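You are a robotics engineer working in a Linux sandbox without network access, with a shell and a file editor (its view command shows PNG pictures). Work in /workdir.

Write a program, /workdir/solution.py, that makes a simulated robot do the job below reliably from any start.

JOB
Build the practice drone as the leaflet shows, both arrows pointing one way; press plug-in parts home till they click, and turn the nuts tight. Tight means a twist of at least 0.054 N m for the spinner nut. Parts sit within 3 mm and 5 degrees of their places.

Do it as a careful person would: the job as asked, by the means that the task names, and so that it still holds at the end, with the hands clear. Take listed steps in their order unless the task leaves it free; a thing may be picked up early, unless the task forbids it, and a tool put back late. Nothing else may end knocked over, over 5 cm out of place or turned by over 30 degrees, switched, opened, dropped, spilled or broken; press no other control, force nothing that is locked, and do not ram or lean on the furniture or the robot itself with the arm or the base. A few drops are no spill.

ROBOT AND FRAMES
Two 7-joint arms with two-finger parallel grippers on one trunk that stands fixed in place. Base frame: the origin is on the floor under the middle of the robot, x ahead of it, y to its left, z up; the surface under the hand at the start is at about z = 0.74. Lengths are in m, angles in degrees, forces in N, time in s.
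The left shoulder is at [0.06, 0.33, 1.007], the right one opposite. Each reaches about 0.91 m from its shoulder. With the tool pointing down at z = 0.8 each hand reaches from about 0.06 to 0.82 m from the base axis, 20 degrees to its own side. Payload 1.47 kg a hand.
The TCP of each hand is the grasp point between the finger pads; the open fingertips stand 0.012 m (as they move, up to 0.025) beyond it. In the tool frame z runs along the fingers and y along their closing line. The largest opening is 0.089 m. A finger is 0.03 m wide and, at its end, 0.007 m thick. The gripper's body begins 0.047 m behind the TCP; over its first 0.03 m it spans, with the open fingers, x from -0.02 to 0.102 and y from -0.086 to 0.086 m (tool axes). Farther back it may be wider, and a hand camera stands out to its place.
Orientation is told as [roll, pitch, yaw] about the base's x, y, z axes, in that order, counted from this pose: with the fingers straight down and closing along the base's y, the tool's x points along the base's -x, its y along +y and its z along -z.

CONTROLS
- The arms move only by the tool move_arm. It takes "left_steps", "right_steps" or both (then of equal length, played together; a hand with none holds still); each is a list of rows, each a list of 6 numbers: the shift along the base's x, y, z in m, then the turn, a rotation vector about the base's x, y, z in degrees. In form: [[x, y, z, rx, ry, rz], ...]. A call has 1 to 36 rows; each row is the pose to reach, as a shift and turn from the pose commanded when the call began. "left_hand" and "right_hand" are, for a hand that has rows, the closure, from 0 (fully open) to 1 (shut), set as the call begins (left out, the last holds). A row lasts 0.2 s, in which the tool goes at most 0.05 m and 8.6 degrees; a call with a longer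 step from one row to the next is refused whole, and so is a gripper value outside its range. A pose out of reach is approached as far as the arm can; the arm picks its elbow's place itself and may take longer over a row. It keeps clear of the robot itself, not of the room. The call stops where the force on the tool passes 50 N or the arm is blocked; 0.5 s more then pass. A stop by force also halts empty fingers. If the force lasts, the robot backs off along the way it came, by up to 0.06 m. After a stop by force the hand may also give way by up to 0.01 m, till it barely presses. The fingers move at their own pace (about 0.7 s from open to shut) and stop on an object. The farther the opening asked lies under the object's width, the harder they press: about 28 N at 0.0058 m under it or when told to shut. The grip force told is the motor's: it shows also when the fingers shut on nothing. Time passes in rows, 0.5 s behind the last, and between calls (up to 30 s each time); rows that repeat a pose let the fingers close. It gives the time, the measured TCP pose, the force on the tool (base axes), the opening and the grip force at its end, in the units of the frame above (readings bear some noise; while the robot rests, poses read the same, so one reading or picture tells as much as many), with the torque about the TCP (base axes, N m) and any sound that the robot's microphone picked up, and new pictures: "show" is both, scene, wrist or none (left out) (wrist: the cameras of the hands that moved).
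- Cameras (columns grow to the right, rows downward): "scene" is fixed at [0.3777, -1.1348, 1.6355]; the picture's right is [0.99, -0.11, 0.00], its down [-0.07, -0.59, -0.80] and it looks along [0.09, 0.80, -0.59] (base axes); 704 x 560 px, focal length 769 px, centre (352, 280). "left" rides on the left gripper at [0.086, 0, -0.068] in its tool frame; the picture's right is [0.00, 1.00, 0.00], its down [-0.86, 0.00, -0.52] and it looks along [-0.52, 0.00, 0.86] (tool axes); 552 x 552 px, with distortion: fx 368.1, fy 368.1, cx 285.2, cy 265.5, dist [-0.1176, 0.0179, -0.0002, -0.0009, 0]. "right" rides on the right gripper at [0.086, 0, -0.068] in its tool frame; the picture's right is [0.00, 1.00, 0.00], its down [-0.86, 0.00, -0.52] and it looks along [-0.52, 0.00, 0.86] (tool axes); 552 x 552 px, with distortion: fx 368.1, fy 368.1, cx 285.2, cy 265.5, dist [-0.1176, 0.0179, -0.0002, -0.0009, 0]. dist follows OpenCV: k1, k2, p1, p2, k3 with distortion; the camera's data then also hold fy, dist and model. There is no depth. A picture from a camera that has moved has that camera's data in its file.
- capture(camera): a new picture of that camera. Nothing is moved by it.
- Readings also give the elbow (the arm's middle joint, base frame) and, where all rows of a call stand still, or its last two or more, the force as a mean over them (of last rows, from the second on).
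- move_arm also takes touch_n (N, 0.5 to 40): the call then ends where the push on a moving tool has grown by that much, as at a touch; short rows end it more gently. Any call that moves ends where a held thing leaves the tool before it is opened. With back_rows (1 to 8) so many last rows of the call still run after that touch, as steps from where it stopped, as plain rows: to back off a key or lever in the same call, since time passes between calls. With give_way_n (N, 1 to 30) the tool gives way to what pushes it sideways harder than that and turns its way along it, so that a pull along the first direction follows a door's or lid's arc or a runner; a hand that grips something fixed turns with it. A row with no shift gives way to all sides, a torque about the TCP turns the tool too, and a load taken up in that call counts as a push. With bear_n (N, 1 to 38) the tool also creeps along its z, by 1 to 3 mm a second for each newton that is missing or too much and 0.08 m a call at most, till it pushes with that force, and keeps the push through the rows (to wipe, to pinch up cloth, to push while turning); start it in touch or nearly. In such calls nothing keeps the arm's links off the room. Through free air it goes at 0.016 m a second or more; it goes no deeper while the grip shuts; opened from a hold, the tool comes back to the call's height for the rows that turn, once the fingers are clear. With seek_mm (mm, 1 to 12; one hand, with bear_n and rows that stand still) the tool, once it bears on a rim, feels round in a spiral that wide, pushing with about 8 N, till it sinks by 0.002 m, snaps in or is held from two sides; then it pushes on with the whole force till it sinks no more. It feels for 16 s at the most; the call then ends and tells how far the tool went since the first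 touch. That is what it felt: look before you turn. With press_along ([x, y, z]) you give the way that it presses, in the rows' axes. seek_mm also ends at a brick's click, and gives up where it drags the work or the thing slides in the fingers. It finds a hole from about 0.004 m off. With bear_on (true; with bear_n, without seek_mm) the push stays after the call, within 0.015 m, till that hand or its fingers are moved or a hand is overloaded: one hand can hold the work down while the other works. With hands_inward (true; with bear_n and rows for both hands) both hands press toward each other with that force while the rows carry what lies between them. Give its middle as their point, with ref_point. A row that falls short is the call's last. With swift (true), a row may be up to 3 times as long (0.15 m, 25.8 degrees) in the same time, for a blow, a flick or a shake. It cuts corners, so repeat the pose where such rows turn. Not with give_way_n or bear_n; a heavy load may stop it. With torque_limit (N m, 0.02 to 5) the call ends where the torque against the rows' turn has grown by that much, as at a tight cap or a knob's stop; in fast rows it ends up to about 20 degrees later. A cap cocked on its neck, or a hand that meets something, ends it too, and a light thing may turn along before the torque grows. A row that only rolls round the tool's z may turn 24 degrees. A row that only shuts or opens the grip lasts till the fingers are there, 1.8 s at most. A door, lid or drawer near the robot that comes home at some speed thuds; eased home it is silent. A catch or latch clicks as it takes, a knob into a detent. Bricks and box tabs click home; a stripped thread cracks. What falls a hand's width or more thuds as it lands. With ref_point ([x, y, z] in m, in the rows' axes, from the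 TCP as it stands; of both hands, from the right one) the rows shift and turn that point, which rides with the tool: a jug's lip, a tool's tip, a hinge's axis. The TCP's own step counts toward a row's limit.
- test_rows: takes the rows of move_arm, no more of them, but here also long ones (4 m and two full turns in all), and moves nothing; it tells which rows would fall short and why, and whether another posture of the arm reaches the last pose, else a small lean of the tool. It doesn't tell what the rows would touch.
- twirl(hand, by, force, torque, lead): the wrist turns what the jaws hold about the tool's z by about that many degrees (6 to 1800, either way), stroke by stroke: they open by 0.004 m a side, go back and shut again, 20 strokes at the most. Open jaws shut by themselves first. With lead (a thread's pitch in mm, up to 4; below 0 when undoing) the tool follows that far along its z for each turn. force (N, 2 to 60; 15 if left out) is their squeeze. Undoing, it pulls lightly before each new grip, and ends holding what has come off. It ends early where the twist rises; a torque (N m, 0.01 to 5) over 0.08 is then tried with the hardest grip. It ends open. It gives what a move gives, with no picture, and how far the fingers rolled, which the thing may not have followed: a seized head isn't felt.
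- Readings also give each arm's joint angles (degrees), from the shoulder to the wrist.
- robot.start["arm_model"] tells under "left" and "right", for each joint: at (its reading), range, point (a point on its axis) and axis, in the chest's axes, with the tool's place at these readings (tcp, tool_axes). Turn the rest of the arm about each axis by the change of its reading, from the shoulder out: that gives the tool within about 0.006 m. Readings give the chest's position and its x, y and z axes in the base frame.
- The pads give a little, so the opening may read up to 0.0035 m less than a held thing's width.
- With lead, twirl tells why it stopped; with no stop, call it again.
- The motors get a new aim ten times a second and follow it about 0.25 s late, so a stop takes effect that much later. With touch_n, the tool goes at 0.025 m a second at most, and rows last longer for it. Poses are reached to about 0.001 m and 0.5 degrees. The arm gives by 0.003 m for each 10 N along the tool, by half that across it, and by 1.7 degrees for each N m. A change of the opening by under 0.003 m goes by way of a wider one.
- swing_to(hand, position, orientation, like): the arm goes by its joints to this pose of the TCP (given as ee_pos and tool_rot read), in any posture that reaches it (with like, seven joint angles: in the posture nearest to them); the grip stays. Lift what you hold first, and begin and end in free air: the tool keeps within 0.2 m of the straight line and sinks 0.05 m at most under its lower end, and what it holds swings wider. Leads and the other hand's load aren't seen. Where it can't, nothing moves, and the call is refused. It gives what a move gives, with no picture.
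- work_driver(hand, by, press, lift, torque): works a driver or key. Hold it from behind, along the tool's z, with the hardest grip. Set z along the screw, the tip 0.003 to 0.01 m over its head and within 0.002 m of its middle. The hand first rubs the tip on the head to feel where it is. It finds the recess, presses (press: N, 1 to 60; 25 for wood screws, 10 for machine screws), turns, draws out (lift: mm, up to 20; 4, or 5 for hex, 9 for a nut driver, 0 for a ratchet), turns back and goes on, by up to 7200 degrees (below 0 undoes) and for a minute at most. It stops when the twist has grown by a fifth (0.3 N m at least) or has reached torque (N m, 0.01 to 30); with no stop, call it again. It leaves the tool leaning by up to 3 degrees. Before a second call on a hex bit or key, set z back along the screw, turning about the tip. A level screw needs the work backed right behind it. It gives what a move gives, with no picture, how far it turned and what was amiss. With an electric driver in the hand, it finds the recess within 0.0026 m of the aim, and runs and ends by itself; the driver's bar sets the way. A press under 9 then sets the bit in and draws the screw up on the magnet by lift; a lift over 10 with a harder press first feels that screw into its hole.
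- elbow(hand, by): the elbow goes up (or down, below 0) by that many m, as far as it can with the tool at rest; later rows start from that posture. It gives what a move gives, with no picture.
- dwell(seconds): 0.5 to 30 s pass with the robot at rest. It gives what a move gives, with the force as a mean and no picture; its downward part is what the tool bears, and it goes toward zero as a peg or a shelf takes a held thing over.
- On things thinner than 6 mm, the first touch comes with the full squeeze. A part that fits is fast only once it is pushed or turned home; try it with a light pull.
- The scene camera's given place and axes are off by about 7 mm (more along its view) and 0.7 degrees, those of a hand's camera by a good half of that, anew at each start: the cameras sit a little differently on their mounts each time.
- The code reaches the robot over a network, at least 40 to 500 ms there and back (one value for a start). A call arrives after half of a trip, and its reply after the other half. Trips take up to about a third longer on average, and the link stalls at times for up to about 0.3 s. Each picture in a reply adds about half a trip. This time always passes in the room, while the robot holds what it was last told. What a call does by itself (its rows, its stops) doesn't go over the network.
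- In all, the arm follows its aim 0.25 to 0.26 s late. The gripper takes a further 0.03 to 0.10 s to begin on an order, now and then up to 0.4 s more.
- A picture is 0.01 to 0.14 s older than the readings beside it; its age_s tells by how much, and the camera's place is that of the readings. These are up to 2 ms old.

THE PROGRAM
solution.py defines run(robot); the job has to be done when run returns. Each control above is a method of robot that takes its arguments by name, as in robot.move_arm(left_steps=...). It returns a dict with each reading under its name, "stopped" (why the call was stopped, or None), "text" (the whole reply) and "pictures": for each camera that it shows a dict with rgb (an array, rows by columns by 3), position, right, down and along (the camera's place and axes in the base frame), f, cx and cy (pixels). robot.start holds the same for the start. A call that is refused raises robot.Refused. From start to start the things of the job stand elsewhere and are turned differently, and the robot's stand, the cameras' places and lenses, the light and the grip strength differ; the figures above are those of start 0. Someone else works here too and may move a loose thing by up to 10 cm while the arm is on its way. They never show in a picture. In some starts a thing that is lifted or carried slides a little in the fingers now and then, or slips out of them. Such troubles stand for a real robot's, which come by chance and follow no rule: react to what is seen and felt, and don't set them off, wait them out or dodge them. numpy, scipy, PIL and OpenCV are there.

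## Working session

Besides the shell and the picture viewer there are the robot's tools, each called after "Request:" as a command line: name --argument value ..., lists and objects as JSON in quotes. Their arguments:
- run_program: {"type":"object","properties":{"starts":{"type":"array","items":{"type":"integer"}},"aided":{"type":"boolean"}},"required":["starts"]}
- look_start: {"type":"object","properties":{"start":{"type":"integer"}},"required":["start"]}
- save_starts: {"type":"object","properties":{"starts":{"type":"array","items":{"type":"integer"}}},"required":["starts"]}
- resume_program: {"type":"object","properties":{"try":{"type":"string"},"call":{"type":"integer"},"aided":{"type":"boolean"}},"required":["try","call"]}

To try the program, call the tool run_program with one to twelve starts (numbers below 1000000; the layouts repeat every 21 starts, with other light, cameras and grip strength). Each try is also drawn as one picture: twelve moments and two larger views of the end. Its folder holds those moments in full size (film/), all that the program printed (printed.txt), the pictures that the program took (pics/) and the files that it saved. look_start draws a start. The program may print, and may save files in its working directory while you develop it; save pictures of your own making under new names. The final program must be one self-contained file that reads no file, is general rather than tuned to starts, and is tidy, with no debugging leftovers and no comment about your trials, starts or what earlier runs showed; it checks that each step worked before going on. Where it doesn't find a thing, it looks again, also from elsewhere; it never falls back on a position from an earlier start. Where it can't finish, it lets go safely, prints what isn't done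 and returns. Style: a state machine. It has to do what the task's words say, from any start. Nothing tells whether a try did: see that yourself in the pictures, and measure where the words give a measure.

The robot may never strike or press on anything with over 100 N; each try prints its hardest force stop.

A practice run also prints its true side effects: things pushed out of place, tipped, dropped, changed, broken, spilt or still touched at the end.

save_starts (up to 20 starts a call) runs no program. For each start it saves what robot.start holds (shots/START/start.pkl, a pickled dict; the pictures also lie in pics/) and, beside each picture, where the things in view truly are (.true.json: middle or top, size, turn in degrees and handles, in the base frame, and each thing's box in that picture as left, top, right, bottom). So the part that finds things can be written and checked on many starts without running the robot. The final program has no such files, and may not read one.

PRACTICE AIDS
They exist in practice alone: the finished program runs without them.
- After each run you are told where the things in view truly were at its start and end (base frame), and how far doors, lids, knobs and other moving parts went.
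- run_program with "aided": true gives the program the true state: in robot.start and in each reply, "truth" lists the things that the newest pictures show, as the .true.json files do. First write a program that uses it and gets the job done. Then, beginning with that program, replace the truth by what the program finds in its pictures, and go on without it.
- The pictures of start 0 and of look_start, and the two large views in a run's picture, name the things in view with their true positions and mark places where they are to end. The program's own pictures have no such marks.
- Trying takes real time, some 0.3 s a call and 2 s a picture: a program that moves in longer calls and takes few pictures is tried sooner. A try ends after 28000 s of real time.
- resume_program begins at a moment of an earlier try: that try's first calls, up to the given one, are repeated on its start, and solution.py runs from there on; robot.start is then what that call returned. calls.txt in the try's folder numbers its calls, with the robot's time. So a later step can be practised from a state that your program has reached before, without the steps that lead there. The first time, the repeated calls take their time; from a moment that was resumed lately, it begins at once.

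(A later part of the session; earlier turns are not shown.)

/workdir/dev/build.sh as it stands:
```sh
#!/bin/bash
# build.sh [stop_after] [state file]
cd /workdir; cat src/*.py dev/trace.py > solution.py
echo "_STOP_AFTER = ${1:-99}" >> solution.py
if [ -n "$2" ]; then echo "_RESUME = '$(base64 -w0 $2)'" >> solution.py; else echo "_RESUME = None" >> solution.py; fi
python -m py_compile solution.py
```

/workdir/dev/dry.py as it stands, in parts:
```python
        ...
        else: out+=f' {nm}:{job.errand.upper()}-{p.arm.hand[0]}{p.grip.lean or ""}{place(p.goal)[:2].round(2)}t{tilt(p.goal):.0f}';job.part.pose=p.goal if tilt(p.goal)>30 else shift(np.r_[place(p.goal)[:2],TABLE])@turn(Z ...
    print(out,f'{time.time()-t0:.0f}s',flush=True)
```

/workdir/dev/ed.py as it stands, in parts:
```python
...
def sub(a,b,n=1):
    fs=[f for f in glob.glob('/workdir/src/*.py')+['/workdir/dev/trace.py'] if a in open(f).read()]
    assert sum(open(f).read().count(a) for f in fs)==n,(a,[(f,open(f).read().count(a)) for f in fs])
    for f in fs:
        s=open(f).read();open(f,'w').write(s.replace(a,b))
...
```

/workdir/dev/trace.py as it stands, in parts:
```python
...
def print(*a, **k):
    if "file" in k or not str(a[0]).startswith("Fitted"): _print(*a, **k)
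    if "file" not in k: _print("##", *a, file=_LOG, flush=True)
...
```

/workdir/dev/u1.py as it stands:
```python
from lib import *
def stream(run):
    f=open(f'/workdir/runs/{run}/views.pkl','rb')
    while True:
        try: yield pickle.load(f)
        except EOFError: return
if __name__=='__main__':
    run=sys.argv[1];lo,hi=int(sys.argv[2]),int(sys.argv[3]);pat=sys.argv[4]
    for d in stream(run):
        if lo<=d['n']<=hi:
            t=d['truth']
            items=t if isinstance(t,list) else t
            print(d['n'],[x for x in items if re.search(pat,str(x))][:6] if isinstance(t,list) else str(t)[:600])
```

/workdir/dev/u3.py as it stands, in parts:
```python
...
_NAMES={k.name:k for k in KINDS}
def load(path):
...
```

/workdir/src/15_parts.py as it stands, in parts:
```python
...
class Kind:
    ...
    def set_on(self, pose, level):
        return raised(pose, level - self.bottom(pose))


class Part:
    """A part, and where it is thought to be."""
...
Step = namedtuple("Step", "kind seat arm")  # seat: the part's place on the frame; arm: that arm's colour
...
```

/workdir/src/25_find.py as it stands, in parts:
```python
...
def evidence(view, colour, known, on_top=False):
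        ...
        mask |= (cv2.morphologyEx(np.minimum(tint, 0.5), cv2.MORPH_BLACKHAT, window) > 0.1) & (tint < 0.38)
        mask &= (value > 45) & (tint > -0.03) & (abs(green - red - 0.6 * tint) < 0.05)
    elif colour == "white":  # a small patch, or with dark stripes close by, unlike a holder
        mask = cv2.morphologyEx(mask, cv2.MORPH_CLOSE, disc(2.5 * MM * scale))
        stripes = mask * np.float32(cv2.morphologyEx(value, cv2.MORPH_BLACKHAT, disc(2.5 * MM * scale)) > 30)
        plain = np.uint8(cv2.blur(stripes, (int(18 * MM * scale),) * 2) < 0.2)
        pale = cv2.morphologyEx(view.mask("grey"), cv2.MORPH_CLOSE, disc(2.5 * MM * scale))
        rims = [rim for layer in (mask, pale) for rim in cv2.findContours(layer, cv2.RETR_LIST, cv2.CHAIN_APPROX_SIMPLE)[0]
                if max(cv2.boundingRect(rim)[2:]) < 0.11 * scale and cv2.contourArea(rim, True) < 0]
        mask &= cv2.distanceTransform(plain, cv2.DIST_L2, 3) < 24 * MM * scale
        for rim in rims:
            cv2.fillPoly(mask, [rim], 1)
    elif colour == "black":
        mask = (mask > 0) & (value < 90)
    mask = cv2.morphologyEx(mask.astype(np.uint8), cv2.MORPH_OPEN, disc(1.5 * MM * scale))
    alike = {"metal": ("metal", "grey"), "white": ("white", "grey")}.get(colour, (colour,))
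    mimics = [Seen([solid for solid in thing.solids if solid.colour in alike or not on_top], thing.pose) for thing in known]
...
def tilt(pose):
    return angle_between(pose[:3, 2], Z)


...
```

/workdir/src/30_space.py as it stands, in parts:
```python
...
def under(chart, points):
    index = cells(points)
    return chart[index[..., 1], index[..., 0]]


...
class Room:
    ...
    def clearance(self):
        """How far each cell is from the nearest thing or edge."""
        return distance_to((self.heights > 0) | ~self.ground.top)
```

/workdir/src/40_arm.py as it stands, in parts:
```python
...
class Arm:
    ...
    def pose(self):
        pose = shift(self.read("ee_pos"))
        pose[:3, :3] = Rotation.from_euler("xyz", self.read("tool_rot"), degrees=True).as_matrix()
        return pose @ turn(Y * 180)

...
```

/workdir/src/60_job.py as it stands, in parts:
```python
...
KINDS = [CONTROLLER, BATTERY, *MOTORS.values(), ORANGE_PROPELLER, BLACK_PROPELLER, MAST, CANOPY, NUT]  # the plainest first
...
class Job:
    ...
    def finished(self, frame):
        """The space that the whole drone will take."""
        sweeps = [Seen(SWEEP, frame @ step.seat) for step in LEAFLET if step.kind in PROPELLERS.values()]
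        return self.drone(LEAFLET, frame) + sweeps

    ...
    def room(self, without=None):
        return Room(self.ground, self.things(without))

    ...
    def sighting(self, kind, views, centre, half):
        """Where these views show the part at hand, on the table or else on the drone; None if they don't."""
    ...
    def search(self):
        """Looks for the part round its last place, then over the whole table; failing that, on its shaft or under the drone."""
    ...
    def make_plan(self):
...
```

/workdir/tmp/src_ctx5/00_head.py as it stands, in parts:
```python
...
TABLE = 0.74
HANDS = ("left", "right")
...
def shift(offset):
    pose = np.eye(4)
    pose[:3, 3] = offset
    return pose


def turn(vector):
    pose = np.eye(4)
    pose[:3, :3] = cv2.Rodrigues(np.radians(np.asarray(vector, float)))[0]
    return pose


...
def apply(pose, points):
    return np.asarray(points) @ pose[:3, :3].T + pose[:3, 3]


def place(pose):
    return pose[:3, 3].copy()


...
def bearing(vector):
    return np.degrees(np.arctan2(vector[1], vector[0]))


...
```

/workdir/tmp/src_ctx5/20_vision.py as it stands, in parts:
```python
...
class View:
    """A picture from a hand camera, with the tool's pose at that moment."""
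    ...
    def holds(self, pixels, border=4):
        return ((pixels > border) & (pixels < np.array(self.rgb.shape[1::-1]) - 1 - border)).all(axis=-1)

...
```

```bash
cd /workdir && ls runs | grep -E "start(3[5-9]|4[01])"; f() { ls runs/$1/state_* | head -1; }; (python dev/dry.py $(f 023_start35) $(f 023_start39) $(f 023_start40) > tmp/d1.txt 2>&1 & python dev/dry.py $(f 024_start41) $(for r in $(ls runs | grep -E "start3[678]" | tail -3); do f $r; done) > tmp/d2.txt 2>&1; wait); cat tmp/d1.txt tmp/d2.txt | cut -c1-520
```

```text
014_start35
017_start36
017_start37
017_start38
022_start40
022_start41
023_start35
023_start39
023_start40
024_start41
== runs/023_start35/state_0061.pkz frame [0.49 0.01]: fcon:l ccan:r bbat:FIT-r10[ 0.73 -0.31]t0 bbat:r snut:ASIDE-l[ 0.49 -0.19]t0 rmot:l gmot:l bmot:l snut:ASIDE-r[ 0.58 -0.23]t0 ymot:l amas:r bpro:l bpro:l opro:l opro:l snut:FIT-r75[ 0.51 -0.53]t15 snut:r snut:r snut:l snut:r 18s
== runs/023_start39/state_0061.pkz frame [0.63 0.14]: fcon:r ccan:r bbat:r20(c31) SLIDE[-75. -45.]-10(left) snut:ASIDE-l[ 0.48 -0.12]t0 rmot:l gmot:l bmot:l ymot:l amas:r10 bpro:l bpro:l opro:l opro:l snut:r snut:l snut:l snut:r 15s
== runs/023_start40/state_0061.pkz frame [ 0.53 -0.07]: fcon:r ccan:r bbat:r rmot:l gmot:l10 bmot:r ymot:l10 amas:r bpro:l bpro:l10(c26) opro:l10(c28) opro:l snut:r snut:r snut:r snut:r 12s
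== runs/024_start41/state_0061.pkz frame [0.65 0.11]: fcon:r ccan:r10(c29) bbat:l20(c31) snut:ASIDE-l[0.56 0.41]t0 SLIDE[-75.  30.]-20(left) snut:ASIDE-r[ 0.63 -0.14]t0 rmot:l snut:ASIDE-r[ 0.53 -0.35]t0 gmot:l bmot:l ymot:l amas:r20 bpro:l bpro:l10(c29) opro:l opro:l snut:r snut:r snut:l snut:l 24s
== runs/017_start36/state_0061.pkz frame [0.64 0.04]: fcon:l ccan:r20(c39) bbat:r SLIDE[-60. -45.]-20(left) snut:ASIDE-l[0.59 0.2 ]t0 rmot:l gmot:l bmot:r snut:ASIDE-r[ 0.64 -0.25]t0 ymot:l amas:l bpro:l bpro:l20(c38) opro:l opro:l snut:l snut:FIT-r10[0.59 0.2 ]t0 snut:l snut:r snut:r 22s
== runs/017_start37/state_0061.pkz frame [0.56 0.09]: fcon:r ccan:r bbat:r snut:ASIDE-l[ 0.4  -0.11]t0 rmot:l gmot:l bmot:l snut:ASIDE-r[ 0.58 -0.19]t0 ymot:l amas:r bpro:l bpro:l opro:l opro:l snut:r snut:l snut:l snut:r 16s
== runs/017_start38/state_0061.pkz frame [ 0.65 -0.02]: fcon:r ccan:r bbat:r snut:ASIDE-r[ 0.66 -0.29]t0 SLIDE[-90. -15.]0(right) rmot:l10 snut:ASIDE-r[ 0.43 -0.26]t0 gmot:l bmot:l ymot:l amas:r bpro:l25(c42) bpro:l opro:l opro:l snut:r snut:r snut:r snut:FIT-r[0.55 0.2 ]t0 snut:l 21s
```

```bash
cd /workdir && for f in u4 u5 u6 crop pic; do echo "--- $f"; cat dev/$f.py; done; cat dev/why.sh; cat dev/ed.py
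```

```text
--- u4
from u1 import *
run=sys.argv[1];pat=sys.argv[2]
last={}
for d in stream(run):
    for t in d['truth'] or []:
        if re.search(pat,t['name']):
            key=t['name']; v=(tuple(np.round(t['centre'],3)),t['yaw'],t['tilt'])
            seen=last.setdefault(key,[])
            if not any(np.linalg.norm(np.array(v[0])-s[0])<.003 and abs(v[1]-s[1])<5 for s in seen):
                seen.append(v); print(d['n'],key,*np.array(v[0]),v[1:])
--- u5
from u3 import *
job=load('runs/017_start24/state_0503.pkz');job.choose();p=job.make_plan();print(job.direct,p and (p.arm.hand,p.cost,p.grip.lean,place(p.goal)))
job.part.pose=p.goal;p=job.make_plan();print(job.direct,p and (p.arm.hand,p.cost,p.grip.lean,place(p.goal)))
--- u6
from u1 import *
import glob,os
for f in sorted(glob.glob('/workdir/runs/0[12]*/views.pkl')):
    run=f.split('/')[3]
    if run[:3] not in ('013','014','017','023'): continue
    seated={}; out=[]; nuts=0; last=0; nn=set()
    try:
      for d in stream(run):
        last=d['n']
        for t in d['truth'] or []:
            if 'motor' in t['name']:
                z=t['centre'][2]
                if abs(z-.7945)<.0012 and t['tilt']<2 and any(s[0]==t['name'] for s in d['state']['done']): seated[t['name']]=d['n']
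                elif t['name'] in seated and (z<.79 or z>.798 or t['tilt']>4): out.append((t['name'],seated.pop(t['name']),d['n'],z,t['tilt']))
        nuts=sum('nut' in s[0] for s in d['state']['done'])
    except Exception as e: out.append(str(e)[:30])
    print(run,last,'nuts',nuts,out)
--- crop
# crop.py run:regex:from:to ... -> the closest picture of that thing, cropped
from u1 import *
ims=[]
for a in sys.argv[1:]:
    run,pat,n0,n1=a.split(':');best=None
    for d in stream(run if '_' in run else os.environ.get('R','024')+'_start'+run):
        if d['n']<int(n0): continue
        if d['n']>int(n1): break
        for t in d['truth'] or []:
            if re.search(pat,t['name']) and not any(s[0].split()[-1]==t['name'].split()[-1] and np.linalg.norm(place(d['state']['frame']@s[1])[:2]-t['centre'][:2])<.005 for s in d['state']['done']):
                p=dict(d['pic']);p['rgb']=np.zeros((552,552,3),np.uint8);v=View(p,Lens(),d['opening']);c=np.array(t['centre']);px=v.project(c);dist=length(c-place(v.camera))
                if v.holds(px,30) and v.clear[int(px[1]),int(px[0])] and (not best or dist<best[0]): best=dist,d,px,t
    if not best: print(a,'none');continue
    dist,d,px,t=best;print(a,d['n'],t['centre'],t['yaw'],t['tilt'])
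    im=cv2.imdecode(d['pic']['rgb'],1)[:,:,::-1];r=int(368*.085/dist)
    im=cv2.resize(cv2.getRectSubPix(np.ascontiguousarray(im),(2*r,2*r),tuple(map(float,px))),(280,280));cv2.putText(im,f"{run} {d['n']}",(5,20),0,.6,(0,255,255),2);ims.append(im)
k=min(4,len(ims));ims+=[ims[0]*0]*(-len(ims)%k)
cv2.imwrite('/workdir/tmp/p.png',np.vstack([np.hstack(ims[i:i+k]) for i in range(0,len(ims),k)]))
--- pic
from u1 import *
run=sys.argv[1];ns=[int(x) for x in sys.argv[2:]];ims=[]
for d in stream(run):
    if d['n'] in ns:
        im=cv2.imdecode(d['pic']['rgb'],1)[:,:,::-1].copy();cv2.putText(im,str(d['n']),(5,20),0,.6,(0,255,255),2);ims.append(im)
    if d['n']>max(ns): break
k=min(3,len(ims));ims+=[ims[0]*0]*(-len(ims)%k)
cv2.imwrite('/workdir/tmp/p.png',np.vstack([np.hstack(ims[i:i+k]) for i in range(0,len(ims),k)]))
#!/bin/bash
# why.sh run regex [max] : the last plan and the last calls before each such setback
f=/workdir/runs/$1/trace.txt
for n in $(grep -nE "## Trying.*($2)" $f | cut -d: -f1 | head -${3:-2}); do
 ( head -$n $f | grep -E "^[a-z]" | tail -1; head -$n $f | grep -E " plan " | tail -1; head -$n $f | grep -E "^  [0-9]" | tail -2; head -$n $f | tail -2 | grep -vE "^  [0-9]| plan " ) | sed -E "s/ real [0-9]+//; s/\{'(hand|show)[^}]*\}//; s/  +/ /g; s/; the comm.*//" | cut -c1-150
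done
import glob
def sub(a,b,n=1):
    fs=[f for f in glob.glob('/workdir/src/*.py')+['/workdir/dev/trace.py'] if a in open(f).read()]
    assert sum(open(f).read().count(a) for f in fs)==n,(a,[(f,open(f).read().count(a)) for f in fs])
    for f in fs:
        s=open(f).read();open(f,'w').write(s.replace(a,b))
def redef(name,text,where=None):
    import re
    fs=[f for f in glob.glob('/workdir/src/*.py') if re.search(rf'^ *(def|class) {name}[(:]',open(f).read(),re.M) and (where is None or where in f)];assert len(fs)==1,(name,fs)
    L=open(fs[0]).read().split('\n');ids=[i for i,l in enumerate(L) if re.match(rf' *(def|class) {name}[(:]',l)];assert len(ids)==1,(name,ids)
    i=ids[0];ind=len(L[i])-len(L[i].lstrip());j=i+1
    while j<len(L) and (not L[j].strip() or len(L[j])-len(L[j].lstrip())>ind): j+=1
    if text:
        while not L[j-1].strip(): j-=1
    L[i:j]=text.strip('\n').split('\n') if text else []
    open(fs[0],'w').write('\n'.join(L))
```

```bash
cd /workdir && cat > dev/w1.py <<'E'
# w1.py run regex-of-kind n0 n1 : redo every inspect/search sighting between these calls
from u1 import *
from u3 import load,_NAMES
run,kname,n0,n1=sys.argv[1],sys.argv[2],int(sys.argv[3]),int(sys.argv[4])
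kind=next(k for k in KINDS if re.search(kname,k.name))
# groups of pictures before each find line
groups=[];cur=[]
for l in open(f'/workdir/runs/{run}/trace.txt'):
    m=re.match(r"  (\d+) .*'show'",l)
    if m: cur.append(int(m[1]))
    if re.match(r'(search|inspect)',l): cur=[];st=l.split()[0]
    if 'find '+kind.name in l and cur:
        if n0<=cur[0]<=n1: groups.append((st,cur))
        cur=[]
want={n for g in groups for n in g[1]};D={}
for d in stream(run):
    if d['n'] in want: D[d['n']]=d
    if d['n']>max(want): break
job=load(sorted(glob.glob(f'/workdir/runs/{run}/state_*'))[0])
for st,g in groups[:int(os.environ.get('N',4))]:
    s=D[g[-1]]['state'];job.frame=s['frame'];job.done=[Step(_NAMES[n],a,b) for n,a,b in s['done']]
    job.loose=[Part(_NAMES[n],p) for n,p in s['loose']];job.part=None if s['part'] is None else job.loose[s['part']]
    views=[]
    for n in g:
        d=D[n];p=dict(d['pic']);p['rgb']=cv2.imdecode(p['rgb'],1);views.append(View(p,job.arms[HANDS.index(d['hand'])].lens,d['opening']))
    tr={(tuple(t['centre']),t['yaw'],t['tilt']) for n in g for t in D[n]['truth'] or [] if t['name'].split()[-1]==kind.name.split()[-1]}
    t0=time.time();pose=job.sighting(kind,views,*(job.ground.area if st=='search' else (job.part.middle,.04+kind.radius)))
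    print(st,g[0],len(g),None if pose is None else (apply(pose,kind.middle).round(3),round(bearing(pose[:3,0])),round(tilt(pose))),tr,f'{time.time()-t0:.0f}s',flush=True)
E
cd dev; (python w1.py 024_start22 canopy 111 200 > ../tmp/a1.txt 2>&1 & python w1.py 024_start41 canopy 111 200 > ../tmp/a2.txt 2>&1; wait;  python w1.py 024_start29 canopy 157 250 > ../tmp/a3.txt 2>&1); cat ../tmp/a[123].txt
```

```text
inspect 124 2 None {((0.754, 0.029, 0.753), 166.0, 180)} 4s
search 129 2 (array([0.753, 0.029, 0.753]), -14, 180) {((0.754, 0.029, 0.753), 166.0, 180)} 2s
search 136 18 (array([0.754, 0.029, 0.753]), -14, 180) {((0.754, 0.029, 0.753), 166.0, 180)} 4s
search 185 2 (array([0.753, 0.029, 0.753]), -14, 180) {((0.754, 0.029, 0.753), 166.0, 180)} 2s
inspect 123 2 (array([ 0.733, -0.026,  0.753]), 65, 180) {((0.732, -0.026, 0.753), -115.0, 180)} 2s
search 129 2 (array([ 0.733, -0.026,  0.753]), -115, 177) {((0.732, -0.026, 0.753), -115.0, 180)} 11s
search 136 18 (array([ 0.732, -0.026,  0.761]), 65, 0) {((0.732, -0.026, 0.753), -115.0, 180)} 25s
search 183 2 (array([ 0.543, -0.104,  0.753]), 0, 180) {((0.732, -0.026, 0.753), -115.0, 180)} 1s
inspect 170 2 None {((0.615, -0.078, 0.753), 52.0, 180)} 4s
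search 174 2 (array([ 0.615, -0.078,  0.754]), 52, 179) {((0.615, -0.078, 0.753), 52.0, 180)} 2s
search 180 18 (array([ 0.616, -0.078,  0.753]), 52, 180) {((0.615, -0.078, 0.753), 52.0, 180)} 4s
search 227 2 (array([ 0.615, -0.078,  0.753]), 52, 180) {((0.615, -0.078, 0.753), 52.0, 180)} 3s
```

```bash
cd /workdir/dev && grep -nE "^  18[0-9] .*show" ../runs/024_start41/trace.txt | cut -c1-100; python pic.py 024_start41 183 185
```

```text
253:  181 417.7 l move_1 {'show': 'wrist'} [618.1  12.6 239.2] y-110.8 t0.2 F[0.  0.4 0.5] w88.7 J=[
258:  183 422.2 l move_1 {'show': 'wrist'} [577.4  41.  240.5] y-140.8 t0.4 F[ 0.9 -0.1  0.6] w88.7 
260:  185 426.4 l move_1 {'show': 'wrist'} [618.   12.3 239.6] y-110.8 t0.1 F[ 0.5 -0.4 -0.4] w88.7 
269:  187 444.5 l move_1 {'show': 'wrist'} [ 548.1 -109.1  123. ] y-42.1 t0.2 F[ 0.4 -0.9 -0.3] w88.
```

View /workdir/tmp/p.png

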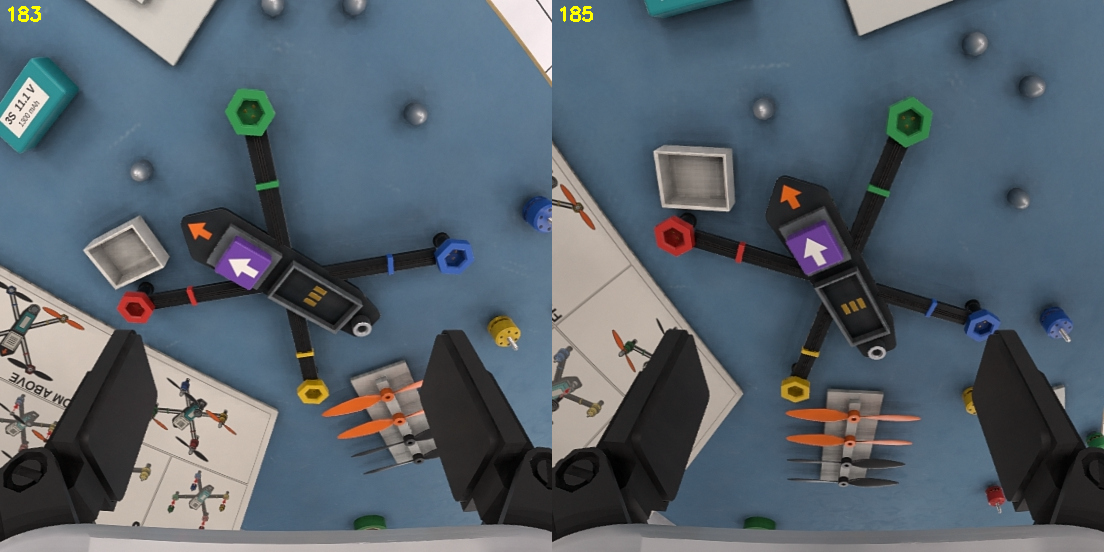

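```bash
cd /workdir/dev && python - <<'E'
from ed import *
sub("if max(cv2.boundingRect(rim)[2:]) < 0.11 * scale and cv2.contourArea(rim, True) < 0]","if max(cv2.boundingRect(rim)[2:]) < 0.11 * scale and cv2.contourArea(rim, True) < 0 and view.holds(rim, 1).all()]")
E
python w1.py 024_start41 canopy 111 200 > ../tmp/a2.txt 2>&1 &
cat > w2.py <<'E'
# planning for tumbled parts
from u3 import *
def chain(job,part):
    out='';t0=time.time()
    for it in range(6):
        job.part,job.errand,job.keep_clear=part,'fit',job.finished(job.frame)
        p=job.make_plan()
        if not p: out+=' NOPLAN';break
        tool=part.pose@p.grip.pose
        out+=f' {p.arm.hand[0]}{p.grip.lean}/w{p.grip.width*1e3:.0f}/c{p.cost:.0f}'
        if job.direct: out+=' DIRECT';break
        out+=f'>t{tilt(p.goal):.0f}'
        part.pose=part.kind.set_on(p.goal if tilt(p.goal)>30 else shift(place(p.goal))@turn(Z*bearing(p.goal[:3,0])),TABLE)
    return out+f' {time.time()-t0:.0f}s'
rng=np.random.default_rng(int(sys.argv[1]))
for kname,tumble in [('controller',(180,0,0)),('controller',(90,0,0)),('canopy',(180,0,0)),('canopy',(0,90,0)),('battery',(180,0,0)),('battery',(0,90,0)),('mast',(180,0,0)),('mast',(72,0,0)),('red motor',(90,0,0)),('nut',(90,0,0))]:
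  for run in sys.argv[2:]:
    job=load(sorted(glob.glob(f'/workdir/runs/{run}/state_*'))[0])
    while kname not in job.todo[0].kind.name:
        s=job.todo.pop(0);job.done.append(s);job.loose.remove(next(p for p in job.loose if p.kind is s.kind))
    part=next(p for p in job.loose if p.kind is job.todo[0].kind);sp=job.room(part).clearance()
    while True:
        c=np.r_[place(job.frame)[:2]+rng.uniform(-.2,.2,2),0]
        if under(sp,c)>part.kind.radius+.012: break
    part.pose=part.kind.set_on(shift(c)@turn(Z*rng.uniform(0,360))@turn(tumble)@shift(-part.kind.middle),TABLE)
    print(kname,tumble,run[-2:],c[:2].round(2),chain(job,part),flush=True)
E
python w2.py 1 024_start21 023_start27; wait; cat ../tmp/a2.txt
```

```text
controller (180, 0, 0) 21 [0.56 0.21]  l127/w36/c109>t90 r30/w36/c46>t0 l0/w36/c8 DIRECT 1s
controller (180, 0, 0) 27 [0.5 0.1]  l180/w36/c106>t180 l127/w36/c99>t90 l37/w36/c62>t0 l0/w36/c10 DIRECT 2s
controller (90, 0, 0) 21 [0.65 0.05]  l75/w36/c73>t15 l0/w36/c12 DIRECT 2s
controller (90, 0, 0) 27 [ 0.51 -0.18]  r45/w36/c60>t15 r0/w36/c8 DIRECT 2s
canopy (180, 0, 0) 21 [0.54 0.22]  r127/w58/c101>t90 l53/w58/c65>t0 l0/w48/c11 DIRECT 1s
canopy (180, 0, 0) 27 [ 0.69 -0.22]  r127/w48/c91>t90 r30/w48/c45>t0 r0/w48/c11 DIRECT 1s
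canopy (0, 90, 0) 21 [0.69 0.04]  r53/w58/c58>t15 r0/w48/c11 DIRECT 2s
canopy (0, 90, 0) 27 [0.52 0.12]  l53/w58/c70>t15 l0/w48/c12 DIRECT 2s
battery (180, 0, 0) 21 [ 0.68 -0.14]  r127/w34/c126>t90 r30/w34/c39>t0 r0/w34/c9 DIRECT 1s
battery (180, 0, 0) 27 [ 0.49 -0.19]  r127/w34/c98>t90 r30/w34/c39>t0 r0/w34/c8 DIRECT 1s
battery (0, 90, 0) 21 [ 0.75 -0.07]  l30/w71/c59>t0 r0/w34/c9 DIRECT 1s
battery (0, 90, 0) 27 [ 0.66 -0.08]  r90/w71/c71>t90 r53/w71/c85>t15 r0/w34/c9 DIRECT 3s
mast (180, 0, 0) 21 [0.51 0.21]  l127/w38/c96>t90 r37/w38/c40 DIRECT 1s
mast (180, 0, 0) 27 [ 0.69 -0.23]  r127/w38/c94>t90 l53/w38/c47 DIRECT 1s
mast (72, 0, 0) 21 [ 0.75 -0.06]  r53/w38/c42 DIRECT 0s
mast (72, 0, 0) 27 [ 0.71 -0.02]  l37/w38/c37 DIRECT 0s
red motor (90, 0, 0) 21 [0.41 0.21]  l60/w28/c59>t0 r0/w28/c6 DIRECT 3s
red motor (90, 0, 0) 27 [ 0.53 -0.18]  l45/w28/c86>t15 r0/w28/c6 DIRECT 2s
nut (90, 0, 0) 21 [ 0.46 -0.11]  r30/w16/c49>t15 r0/w16/c3 DIRECT 1s
nut (90, 0, 0) 27 [0.71 0.15]  l75/w16/c73>t15 l0/w16/c3 DIRECT 1s
inspect 123 2 (array([ 0.733, -0.026,  0.753]), 65, 180) {((0.732, -0.026, 0.753), -115.0, 180)} 2s
search 129 2 (array([ 0.733, -0.026,  0.753]), -115, 177) {((0.732, -0.026, 0.753), -115.0, 180)} 11s
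search 136 18 (array([ 0.732, -0.026,  0.761]), 65, 0) {((0.732, -0.026, 0.753), -115.0, 180)} 27s
search 183 2 (array([ 0.733, -0.026,  0.753]), 65, 180) {((0.732, -0.026, 0.753), -115.0, 180)} 6s
```

```bash
cd /workdir && dev/build.sh && rm -rf tmp/src_025 && cp -r src tmp/src_025
```

```text
(no output)
```

Request:
run_program --starts '[42,43,44,51,53,57,58,59]' --aided false

```text
start 42: the program ran to its end; ended at 2087 s after 680 calls; force stops 0; side effects: none; picture: runs/025_start42/film.png
truly, at the start (base frame, m): practice drone frame middle [0.551, 0.032, 0.761], turned 179.0 degrees; black propeller middle [0.612, 0.5, 0.761], turned 15.0 degrees; orange propeller middle [0.639, 0.395, 0.761], turned 15.0 degrees; black propeller middle [0.626, 0.448, 0.761], turned 15.0 degrees; orange propeller middle [0.653, 0.343, 0.761], turned 15.0 degrees; red motor middle [0.35, 0.47, 0.763], turned -163.0 degrees; green motor middle [0.46, 0.542, 0.763], turned -59.0 degrees; blue motor middle [0.602, 0.261, 0.763], turned -10.0 degrees; yellow motor middle [0.399, 0.606, 0.763], turned -96.0 degrees; spinner nut middle [0.392, -0.101, 0.751], turned 153.0 degrees; spinner nut middle [0.401, 0.048, 0.751], turned -93.0 degrees; spinner nut middle [0.365, -0.371, 0.751], turned -77.0 degrees; spinner nut middle [0.475, -0.283, 0.759], turned 132.0 degrees; flight controller middle [0.409, -0.439, 0.749], turned -69.0 degrees; white canopy middle [0.736, -0.418, 0.753], turned -136.0 degrees; flight battery middle [0.604, -0.191, 0.752], turned 95.0 degrees
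truly, at the end (base frame, m): practice drone frame middle [0.548, 0.033, 0.761], turned 178.0 degrees; black propeller middle [0.445, 0.141, 0.805], turned 3.0 degrees; orange propeller middle [0.657, 0.135, 0.805], turned -3.0 degrees; black propeller middle [0.651, -0.076, 0.805], turned -3.0 degrees; orange propeller middle [0.439, -0.07, 0.805], turned 9.0 degrees; red motor middle [0.651, -0.076, 0.794], turned -179.0 degrees; green motor middle [0.439, -0.07, 0.794], turned -121.0 degrees; blue motor middle [0.445, 0.142, 0.794], turned 1.0 degrees; yellow motor middle [0.657, 0.136, 0.794], turned -178.0 degrees; spinner nut middle [0.657, 0.136, 0.821], turned 151.0 degrees; spinner nut middle [0.445, 0.142, 0.821], turned -80.0 degrees; spinner nut middle [0.651, -0.076, 0.821], turned -43.0 degrees; spinner nut middle [0.439, -0.07, 0.821], turned 124.0 degrees; white canopy middle [0.547, -0.014, 0.783], turned -2.0 degrees; flight battery middle [0.549, 0.063, 0.782], turned 178.0 degrees; antenna mast middle [0.551, 0.119, 0.802], turned -79.0 degrees
Trying again: the canopy has moved
Trying again: the canopy has moved
The drone is built.
done 16/16 sim 2086.5 real 2260

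start 43: the program ran to its end; ended at 1884 s after 615 calls; force stops 0; side effects: none; picture: runs/025_start43/film.png
truly, at the start (base frame, m): practice drone frame middle [0.615, 0.173, 0.761], turned -128.0 degrees; black propeller middle [0.575, 0.578, 0.761], turned 18.0 degrees; orange propeller middle [0.609, 0.476, 0.761], turned 18.0 degrees; black propeller middle [0.592, 0.527, 0.761], turned 18.0 degrees; orange propeller middle [0.626, 0.425, 0.761], turned 18.0 degrees; red motor middle [0.533, 0.65, 0.763], turned 71.0 degrees; green motor middle [0.366, 0.51, 0.763], turned -134.0 degrees; blue motor middle [0.406, 0.294, 0.763], turned -143.0 degrees; yellow motor middle [0.474, 0.381, 0.763], turned -74.0 degrees; spinner nut middle [0.672, -0.144, 0.751], turned -83.0 degrees; spinner nut middle [0.37, -0.203, 0.759], turned 108.0 degrees; spinner nut middle [0.718, -0.364, 0.751], turned 74.0 degrees; spinner nut middle [0.575, -0.317, 0.751], turned -26.0 degrees; flight controller middle [0.397, 0.02, 0.749], turned -35.0 degrees; white canopy middle [0.622, -0.252, 0.753], turned 11.0 degrees; flight battery middle [0.593, -0.107, 0.752], turned -151.0 degrees
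truly, at the end (base frame, m): practice drone frame middle [0.508, 0.053, 0.761], turned -128.0 degrees; black propeller middle [0.656, 0.073, 0.805], turned 52.0 degrees; orange propeller middle [0.488, 0.202, 0.805], turned 56.0 degrees; black propeller middle [0.359, 0.035, 0.805], turned -129.0 degrees; orange propeller middle [0.527, -0.095, 0.805], turned -124.0 degrees; red motor middle [0.656, 0.073, 0.794], turned -7.0 degrees; green motor middle [0.527, -0.095, 0.794], turned 173.0 degrees; blue motor middle [0.359, 0.034, 0.794], turned -127.0 degrees; yellow motor middle [0.488, 0.202, 0.794], turned -66.0 degrees; spinner nut middle [0.488, 0.202, 0.821], turned -39.0 degrees; spinner nut middle [0.656, 0.073, 0.821], turned 160.0 degrees; spinner nut middle [0.527, -0.095, 0.821], turned 97.0 degrees; spinner nut middle [0.359, 0.034, 0.821], turned 28.0 degrees; white canopy middle [0.545, 0.025, 0.783], turned 52.0 degrees; flight battery middle [0.484, 0.072, 0.782], turned -127.0 degrees; antenna mast middle [0.439, 0.106, 0.802], turned -123.0 degrees
Trying again: the blue motor has moved
Trying again: the blue motor has moved
The drone is built.
done 16/16 sim 1883.7 real 2207

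start 44: the program ran to its end; ended at 3127 s after 1071 calls; force stops 0; side effects: none; picture: runs/025_start44/film.png
truly, at the start (base frame, m): practice drone frame middle [0.714, 0.104, 0.761], turned -84.0 degrees; black propeller middle [0.809, 0.543, 0.761], turned -24.0 degrees; orange propeller middle [0.765, 0.445, 0.761], turned -24.0 degrees; black propeller middle [0.787, 0.494, 0.761], turned -24.0 degrees; orange propeller middle [0.742, 0.395, 0.761], turned -24.0 degrees; red motor middle [0.77, 0.287, 0.763], turned 67.0 degrees; green motor middle [0.49, 0.211, 0.763], turned -175.0 degrees; blue motor middle [0.487, 0.278, 0.763], turned 38.0 degrees; yellow motor middle [0.608, 0.574, 0.763], turned -42.0 degrees; spinner nut middle [0.632, -0.089, 0.751], turned -153.0 degrees; spinner nut middle [0.737, -0.221, 0.751], turned -67.0 degrees; spinner nut middle [0.562, -0.072, 0.751], turned 129.0 degrees; spinner nut middle [0.742, -0.117, 0.751], turned -121.0 degrees; flight controller middle [0.497, 0.036, 0.749], turned -61.0 degrees; white canopy middle [0.526, -0.409, 0.753], turned -6.0 degrees; flight battery middle [0.691, -0.401, 0.752], turned 113.0 degrees
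truly, at the end (base frame, m): practice drone frame middle [0.58, 0.04, 0.761], turned -95.0 degrees; black propeller middle [0.695, 0.136, 0.805], turned -154.0 degrees; orange propeller middle [0.483, 0.155, 0.805], turned -92.0 degrees; black propeller middle [0.465, -0.056, 0.805], turned -88.0 degrees; orange propeller middle [0.676, -0.075, 0.805], turned -95.0 degrees; red motor middle [0.695, 0.136, 0.794], turned 26.0 degrees; green motor middle [0.676, -0.075, 0.794], turned 147.0 degrees; blue motor middle [0.465, -0.056, 0.794], turned 148.0 degrees; yellow motor middle [0.484, 0.155, 0.794], turned -93.0 degrees; spinner nut middle [0.676, -0.075, 0.821], turned -141.0 degrees; spinner nut middle [0.465, -0.056, 0.821], turned -29.0 degrees; spinner nut middle [0.695, 0.136, 0.821], turned 149.0 degrees; spinner nut middle [0.484, 0.155, 0.821], turned -1.0 degrees; white canopy middle [0.627, 0.036, 0.783], turned 85.0 degrees; flight battery middle [0.55, 0.043, 0.782], turned 85.0 degrees; antenna mast middle [0.494, 0.048, 0.802], turned 155.0 degrees
Trying again: stopped in row 1 (left hand): the held thing left the tool; the commanded pose is now the measured one
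Trying again: the blue motor is not in sight
Trying again: stopped in row 9 (right hand): the held thing left the tool; the commanded pose is now the measured one
Trying again: the antenna mast has moved
The drone is built.
done 16/16 sim 3126.8 real 3033

start 51: the program ran to its end; ended at 2605 s after 840 calls; force stops 0; side effects: none; picture: runs/025_start51/film.png
truly, at the start (base frame, m): practice drone frame middle [0.66, 0.1, 0.761], turned -90.0 degrees; black propeller middle [0.712, 0.487, 0.761], turned -10.0 degrees; orange propeller middle [0.692, 0.381, 0.761], turned -10.0 degrees; black propeller middle [0.702, 0.434, 0.761], turned -10.0 degrees; orange propeller middle [0.682, 0.328, 0.761], turned -10.0 degrees; red motor middle [0.495, 0.218, 0.771], turned 174.0 degrees; green motor middle [0.607, 0.615, 0.763], turned 173.0 degrees; blue motor middle [0.538, 0.553, 0.763], turned 86.0 degrees; yellow motor middle [0.598, 0.262, 0.763], turned 67.0 degrees; spinner nut middle [0.746, -0.075, 0.751], turned 84.0 degrees; spinner nut middle [0.665, -0.384, 0.751], turned -159.0 degrees; spinner nut middle [0.694, -0.19, 0.751], turned 87.0 degrees; spinner nut middle [0.594, -0.076, 0.751], turned 112.0 degrees; flight controller middle [0.813, -0.188, 0.749], turned -19.0 degrees; white canopy middle [0.769, -0.27, 0.753], turned 9.0 degrees; flight battery middle [0.737, -0.37, 0.752], turned -33.0 degrees
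truly, at the end (base frame, m): practice drone frame middle [0.567, 0.012, 0.761], turned -91.0 degrees; black propeller middle [0.675, 0.116, 0.805], turned -93.0 degrees; orange propeller middle [0.463, 0.119, 0.805], turned -92.0 degrees; black propeller middle [0.46, -0.093, 0.805], turned -90.0 degrees; orange propeller middle [0.672, -0.095, 0.805], turned -97.0 degrees; red motor middle [0.674, 0.116, 0.794], turned -150.0 degrees; green motor middle [0.672, -0.096, 0.794], turned 90.0 degrees; blue motor middle [0.46, -0.093, 0.794], turned 29.0 degrees; yellow motor middle [0.462, 0.119, 0.794], turned 29.0 degrees; spinner nut middle [0.462, 0.119, 0.821], turned 70.0 degrees; spinner nut middle [0.672, -0.096, 0.821], turned -144.0 degrees; spinner nut middle [0.46, -0.093, 0.821], turned 121.0 degrees; spinner nut middle [0.674, 0.116, 0.821], turned 140.0 degrees; white canopy middle [0.614, 0.011, 0.783], turned 89.0 degrees; flight battery middle [0.537, 0.012, 0.783], turned -90.0 degrees; antenna mast middle [0.481, 0.013, 0.802], turned -118.0 degrees
Trying again: it found no way there; nothing moved
Trying again: the spinner nut has moved
The drone is built.
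done 16/16 sim 2605.2 real 2609

start 53: the program ran to its end; ended at 2091 s after 895 calls; force stops 0; side effects: tq nut on the floor; picture: runs/025_start53/film.png
truly, at the start (base frame, m): practice drone frame middle [0.71, 0.1, 0.761], turned 130.0 degrees; black propeller middle [0.7, 0.507, 0.761], turned 17.0 degrees; orange propeller middle [0.732, 0.404, 0.761], turned 17.0 degrees; black propeller middle [0.716, 0.455, 0.761], turned 17.0 degrees; orange propeller middle [0.747, 0.352, 0.761], turned 17.0 degrees; red motor middle [0.602, 0.369, 0.763], turned 38.0 degrees; green motor middle [0.58, 0.592, 0.763], turned 97.0 degrees; blue motor middle [0.505, 0.087, 0.763], turned -82.0 degrees; yellow motor middle [0.455, 0.368, 0.763], turned 150.0 degrees; spinner nut middle [0.559, -0.373, 0.751], turned 46.0 degrees; spinner nut middle [0.501, -0.384, 0.751], turned 23.0 degrees; spinner nut middle [0.502, 0.021, 0.751], turned 9.0 degrees; spinner nut middle [0.464, -0.052, 0.751], turned -108.0 degrees; flight controller middle [0.514, -0.22, 0.757], turned -139.0 degrees; white canopy middle [0.676, -0.238, 0.753], turned -136.0 degrees; flight battery middle [0.757, -0.145, 0.752], turned -179.0 degrees
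truly, at the end (base frame, m): practice drone frame middle [0.572, 0.011, 0.761], turned 90.0 degrees; black propeller middle [0.679, 0.116, 0.805], turned -90.0 degrees; orange propeller middle [0.467, 0.117, 0.805], turned -94.0 degrees; black propeller middle [0.466, -0.095, 0.805], turned -90.0 degrees; orange propeller middle [0.678, -0.096, 0.806], turned -89.0 degrees; red motor middle [0.466, -0.095, 0.794], turned -30.0 degrees; green motor middle [0.467, 0.117, 0.794], turned 30.0 degrees; yellow motor middle [0.678, -0.096, 0.795], turned 90.0 degrees; spinner nut middle [0.429, 0.24, 0.008], turned -139.0 degrees; spinner nut middle [0.543, -0.404, 0.751], turned 36.0 degrees; spinner nut middle [0.678, -0.241, 0.751], turned -137.0 degrees; white canopy middle [0.525, 0.011, 0.783], turned -90.0 degrees; flight battery middle [0.602, 0.01, 0.783], turned 90.0 degrees; antenna mast middle [0.658, 0.01, 0.802], turned -86.0 degrees; motor holder middle [0.525, 0.435, 0.748], turned -90.0 degrees
Trying again: the blue motor has slipped out
Trying again: stopped in row 15 (left hand): the held thing left the tool; the commanded pose is now the measured one
Trying again: the yellow motor has moved
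Trying again: the nut has left its shaft
Stopped: the spinner nut can't be brought to its place. Not done: spinner nut on the red arm, spinner nut on the green arm, spinner nut on the blue arm, spinner nut on the yellow arm.
done 12/16 sim 2090.7 real 2062

start 57: the program ran to its end; ended at 2192 s after 677 calls; force stops 0; side effects: none; picture: runs/025_start57/film.png
truly, at the start (base frame, m): practice drone frame middle [0.64, 0.04, 0.761], turned 16.0 degrees; black propeller middle [0.679, 0.429, 0.761], turned 31.0 degrees; orange propeller middle [0.735, 0.336, 0.761], turned 31.0 degrees; black propeller middle [0.707, 0.382, 0.761], turned 31.0 degrees; orange propeller middle [0.763, 0.29, 0.761], turned 31.0 degrees; red motor middle [0.408, 0.462, 0.763], turned -34.0 degrees; green motor middle [0.571, 0.274, 0.763], turned 124.0 degrees; blue motor middle [0.426, 0.091, 0.763], turned 53.0 degrees; yellow motor middle [0.59, 0.602, 0.763], turned 114.0 degrees; spinner nut middle [0.593, -0.431, 0.751], turned 5.0 degrees; spinner nut middle [0.416, 0.039, 0.751], turned -21.0 degrees; spinner nut middle [0.535, -0.43, 0.751], turned 124.0 degrees; spinner nut middle [0.413, -0.133, 0.751], turned -34.0 degrees; flight controller middle [0.469, -0.198, 0.757], turned 146.0 degrees; white canopy middle [0.841, -0.248, 0.753], turned -153.0 degrees; flight battery middle [0.706, -0.257, 0.752], turned -49.0 degrees
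truly, at the end (base frame, m): practice drone frame middle [0.574, -0.011, 0.761], turned -3.0 degrees; black propeller middle [0.474, 0.1, 0.805], turned -6.0 degrees; orange propeller middle [0.685, 0.089, 0.805], turned -4.0 degrees; black propeller middle [0.674, -0.122, 0.805], turned -2.0 degrees; orange propeller middle [0.463, -0.112, 0.805], turned 3.0 degrees; red motor middle [0.474, 0.1, 0.794], turned -61.0 degrees; green motor middle [0.686, 0.089, 0.794], turned 118.0 degrees; blue motor middle [0.674, -0.123, 0.794], turned 59.0 degrees; yellow motor middle [0.463, -0.111, 0.794], turned 58.0 degrees; spinner nut middle [0.674, -0.123, 0.821], turned 30.0 degrees; spinner nut middle [0.474, 0.1, 0.821], turned -41.0 degrees; spinner nut middle [0.463, -0.111, 0.821], turned 164.0 degrees; spinner nut middle [0.686, 0.089, 0.821], turned -32.0 degrees; white canopy middle [0.577, 0.036, 0.783], turned 177.0 degrees; flight battery middle [0.572, -0.041, 0.782], turned -3.0 degrees; antenna mast middle [0.57, -0.097, 0.802], turned 23.0 degrees
The drone is built.
done 16/16 sim 2192.1 real 2252

start 58: the program ran to its end; ended at 2125 s after 708 calls; force stops 0; side effects: none; picture: runs/025_start58/film.png
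truly, at the start (base frame, m): practice drone frame middle [0.559, 0.085, 0.761], turned 68.0 degrees; black propeller middle [0.668, 0.488, 0.761], turned -23.0 degrees; orange propeller middle [0.625, 0.388, 0.761], turned -23.0 degrees; black propeller middle [0.646, 0.438, 0.761], turned -23.0 degrees; orange propeller middle [0.603, 0.339, 0.761], turned -23.0 degrees; red motor middle [0.482, 0.355, 0.763], turned 14.0 degrees; green motor middle [0.342, 0.172, 0.763], turned 53.0 degrees; blue motor middle [0.37, 0.373, 0.763], turned 141.0 degrees; yellow motor middle [0.495, 0.42, 0.763], turned -141.0 degrees; spinner nut middle [0.367, 0.051, 0.751], turned -142.0 degrees; spinner nut middle [0.601, -0.106, 0.751], turned -21.0 degrees; spinner nut middle [0.461, -0.137, 0.751], turned -178.0 degrees; spinner nut middle [0.65, -0.147, 0.751], turned 68.0 degrees; flight controller middle [0.585, -0.166, 0.749], turned 159.0 degrees; white canopy middle [0.503, -0.477, 0.753], turned -69.0 degrees; flight battery middle [0.672, -0.339, 0.752], turned -179.0 degrees
truly, at the end (base frame, m): practice drone frame middle [0.561, 0.083, 0.761], turned 68.0 degrees; black propeller middle [0.7, 0.142, 0.805], turned 63.0 degrees; orange propeller middle [0.504, 0.222, 0.805], turned 70.0 degrees; black propeller middle [0.423, 0.025, 0.805], turned -110.0 degrees; orange propeller middle [0.619, -0.055, 0.805], turned -116.0 degrees; red motor middle [0.423, 0.026, 0.794], turned -51.0 degrees; green motor middle [0.504, 0.222, 0.794], turned 69.0 degrees; blue motor middle [0.7, 0.141, 0.794], turned 129.0 degrees; yellow motor middle [0.619, -0.055, 0.794], turned -171.0 degrees; spinner nut middle [0.504, 0.222, 0.821], turned -86.0 degrees; spinner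 nut middle [0.423, 0.026, 0.821], turned -37.0 degrees; spinner nut middle [0.7, 0.141, 0.821], turned -152.0 degrees; spinner nut middle [0.619, -0.055, 0.821], turned 75.0 degrees; white canopy middle [0.518, 0.101, 0.783], turned -112.0 degrees; flight battery middle [0.589, 0.072, 0.782], turned -112.0 degrees; antenna mast middle [0.641, 0.051, 0.802], turned -7.0 degrees
Trying again: the canopy has moved
Trying again: the canopy has moved
The drone is built.
done 16/16 sim 2124.8 real 2207

start 59: the program ran to its end; ended at 2315 s after 938 calls; force stops 0; side effects: none; picture: runs/025_start59/film.png
truly, at the start (base frame, m): practice drone frame middle [0.647, -0.017, 0.761], turned 176.0 degrees; black propeller middle [0.616, 0.344, 0.761], turned 12.0 degrees; orange propeller middle [0.639, 0.239, 0.761], turned 12.0 degrees; black propeller middle [0.628, 0.291, 0.761], turned 12.0 degrees; orange propeller middle [0.65, 0.186, 0.761], turned 12.0 degrees; red motor middle [0.431, 0.428, 0.763], turned 61.0 degrees; green motor middle [0.613, 0.437, 0.763], turned 36.0 degrees; blue motor middle [0.472, 0.272, 0.772], turned -145.0 degrees; yellow motor middle [0.478, -0.007, 0.763], turned 154.0 degrees; spinner nut middle [0.557, -0.342, 0.759], turned -59.0 degrees; spinner nut middle [0.479, -0.13, 0.751], turned 18.0 degrees; spinner nut middle [0.456, -0.17, 0.751], turned -59.0 degrees; spinner nut middle [0.509, -0.569, 0.751], turned 141.0 degrees; flight controller middle [0.603, -0.387, 0.749], turned 138.0 degrees; white canopy middle [0.748, -0.487, 0.753], turned 94.0 degrees; flight battery middle [0.741, -0.374, 0.752], turned 146.0 degrees
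truly, at the end (base frame, m): practice drone frame middle [0.572, -0.002, 0.761], turned -174.0 degrees; black propeller middle [0.616, 0.344, 0.761], turned 12.0 degrees; orange propeller middle [0.639, 0.239, 0.761], turned 12.0 degrees; black propeller middle [0.628, 0.291, 0.761], turned 12.0 degrees; orange propeller middle [0.65, 0.186, 0.761], turned 12.0 degrees; red motor middle [0.431, 0.428, 0.763], turned 61.0 degrees; green motor middle [0.613, 0.437, 0.763], turned 36.0 degrees; blue motor middle [0.472, 0.272, 0.772], turned -145.0 degrees; yellow motor middle [0.478, -0.007, 0.763], turned 154.0 degrees; spinner nut middle [0.557, -0.342, 0.759], turned -59.0 degrees; spinner nut middle [0.665, -0.29, 0.751], turned -10.0 degrees; spinner nut middle [0.456, -0.17, 0.751], turned -59.0 degrees; spinner nut middle [0.509, -0.569, 0.751], turned 141.0 degrees; white canopy middle [0.577, -0.048, 0.784], turned -174.0 degrees; flight battery middle [0.741, -0.374, 0.752], turned 146.0 degrees; antenna mast middle [0.704, -0.218, 0.77], turned 25.0 degrees
Trying again: the canopy is not in its place
Trying again: the canopy is not in sight
Trying again: the canopy is not in sight
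Trying again: the canopy is not in sight
Trying again: the canopy is not in sight
Trying again: the canopy is not in sight
Trying again: the canopy is not in sight
Trying again: the canopy is not in sight
Trying again: the canopy is not in sight
Trying again: the canopy is not in sight
Trying again: the canopy is not in sight
Trying again: the canopy is not in sight
Stopped: the canopy is not in sight. Not done: canopy, battery, red motor on the red arm, green motor on the green arm, blue motor on the blue arm, yellow motor on the yellow arm, antenna mast, black propeller on the red arm, black propeller on the blue arm, orange propeller on the green arm, orange propeller on the yellow arm, spinner nut on the red arm, spinner nut on the green arm, spinner nut on the blue arm, spinner nut on the yellow arm.
done 1/16 sim 2314.5 real 2345
```

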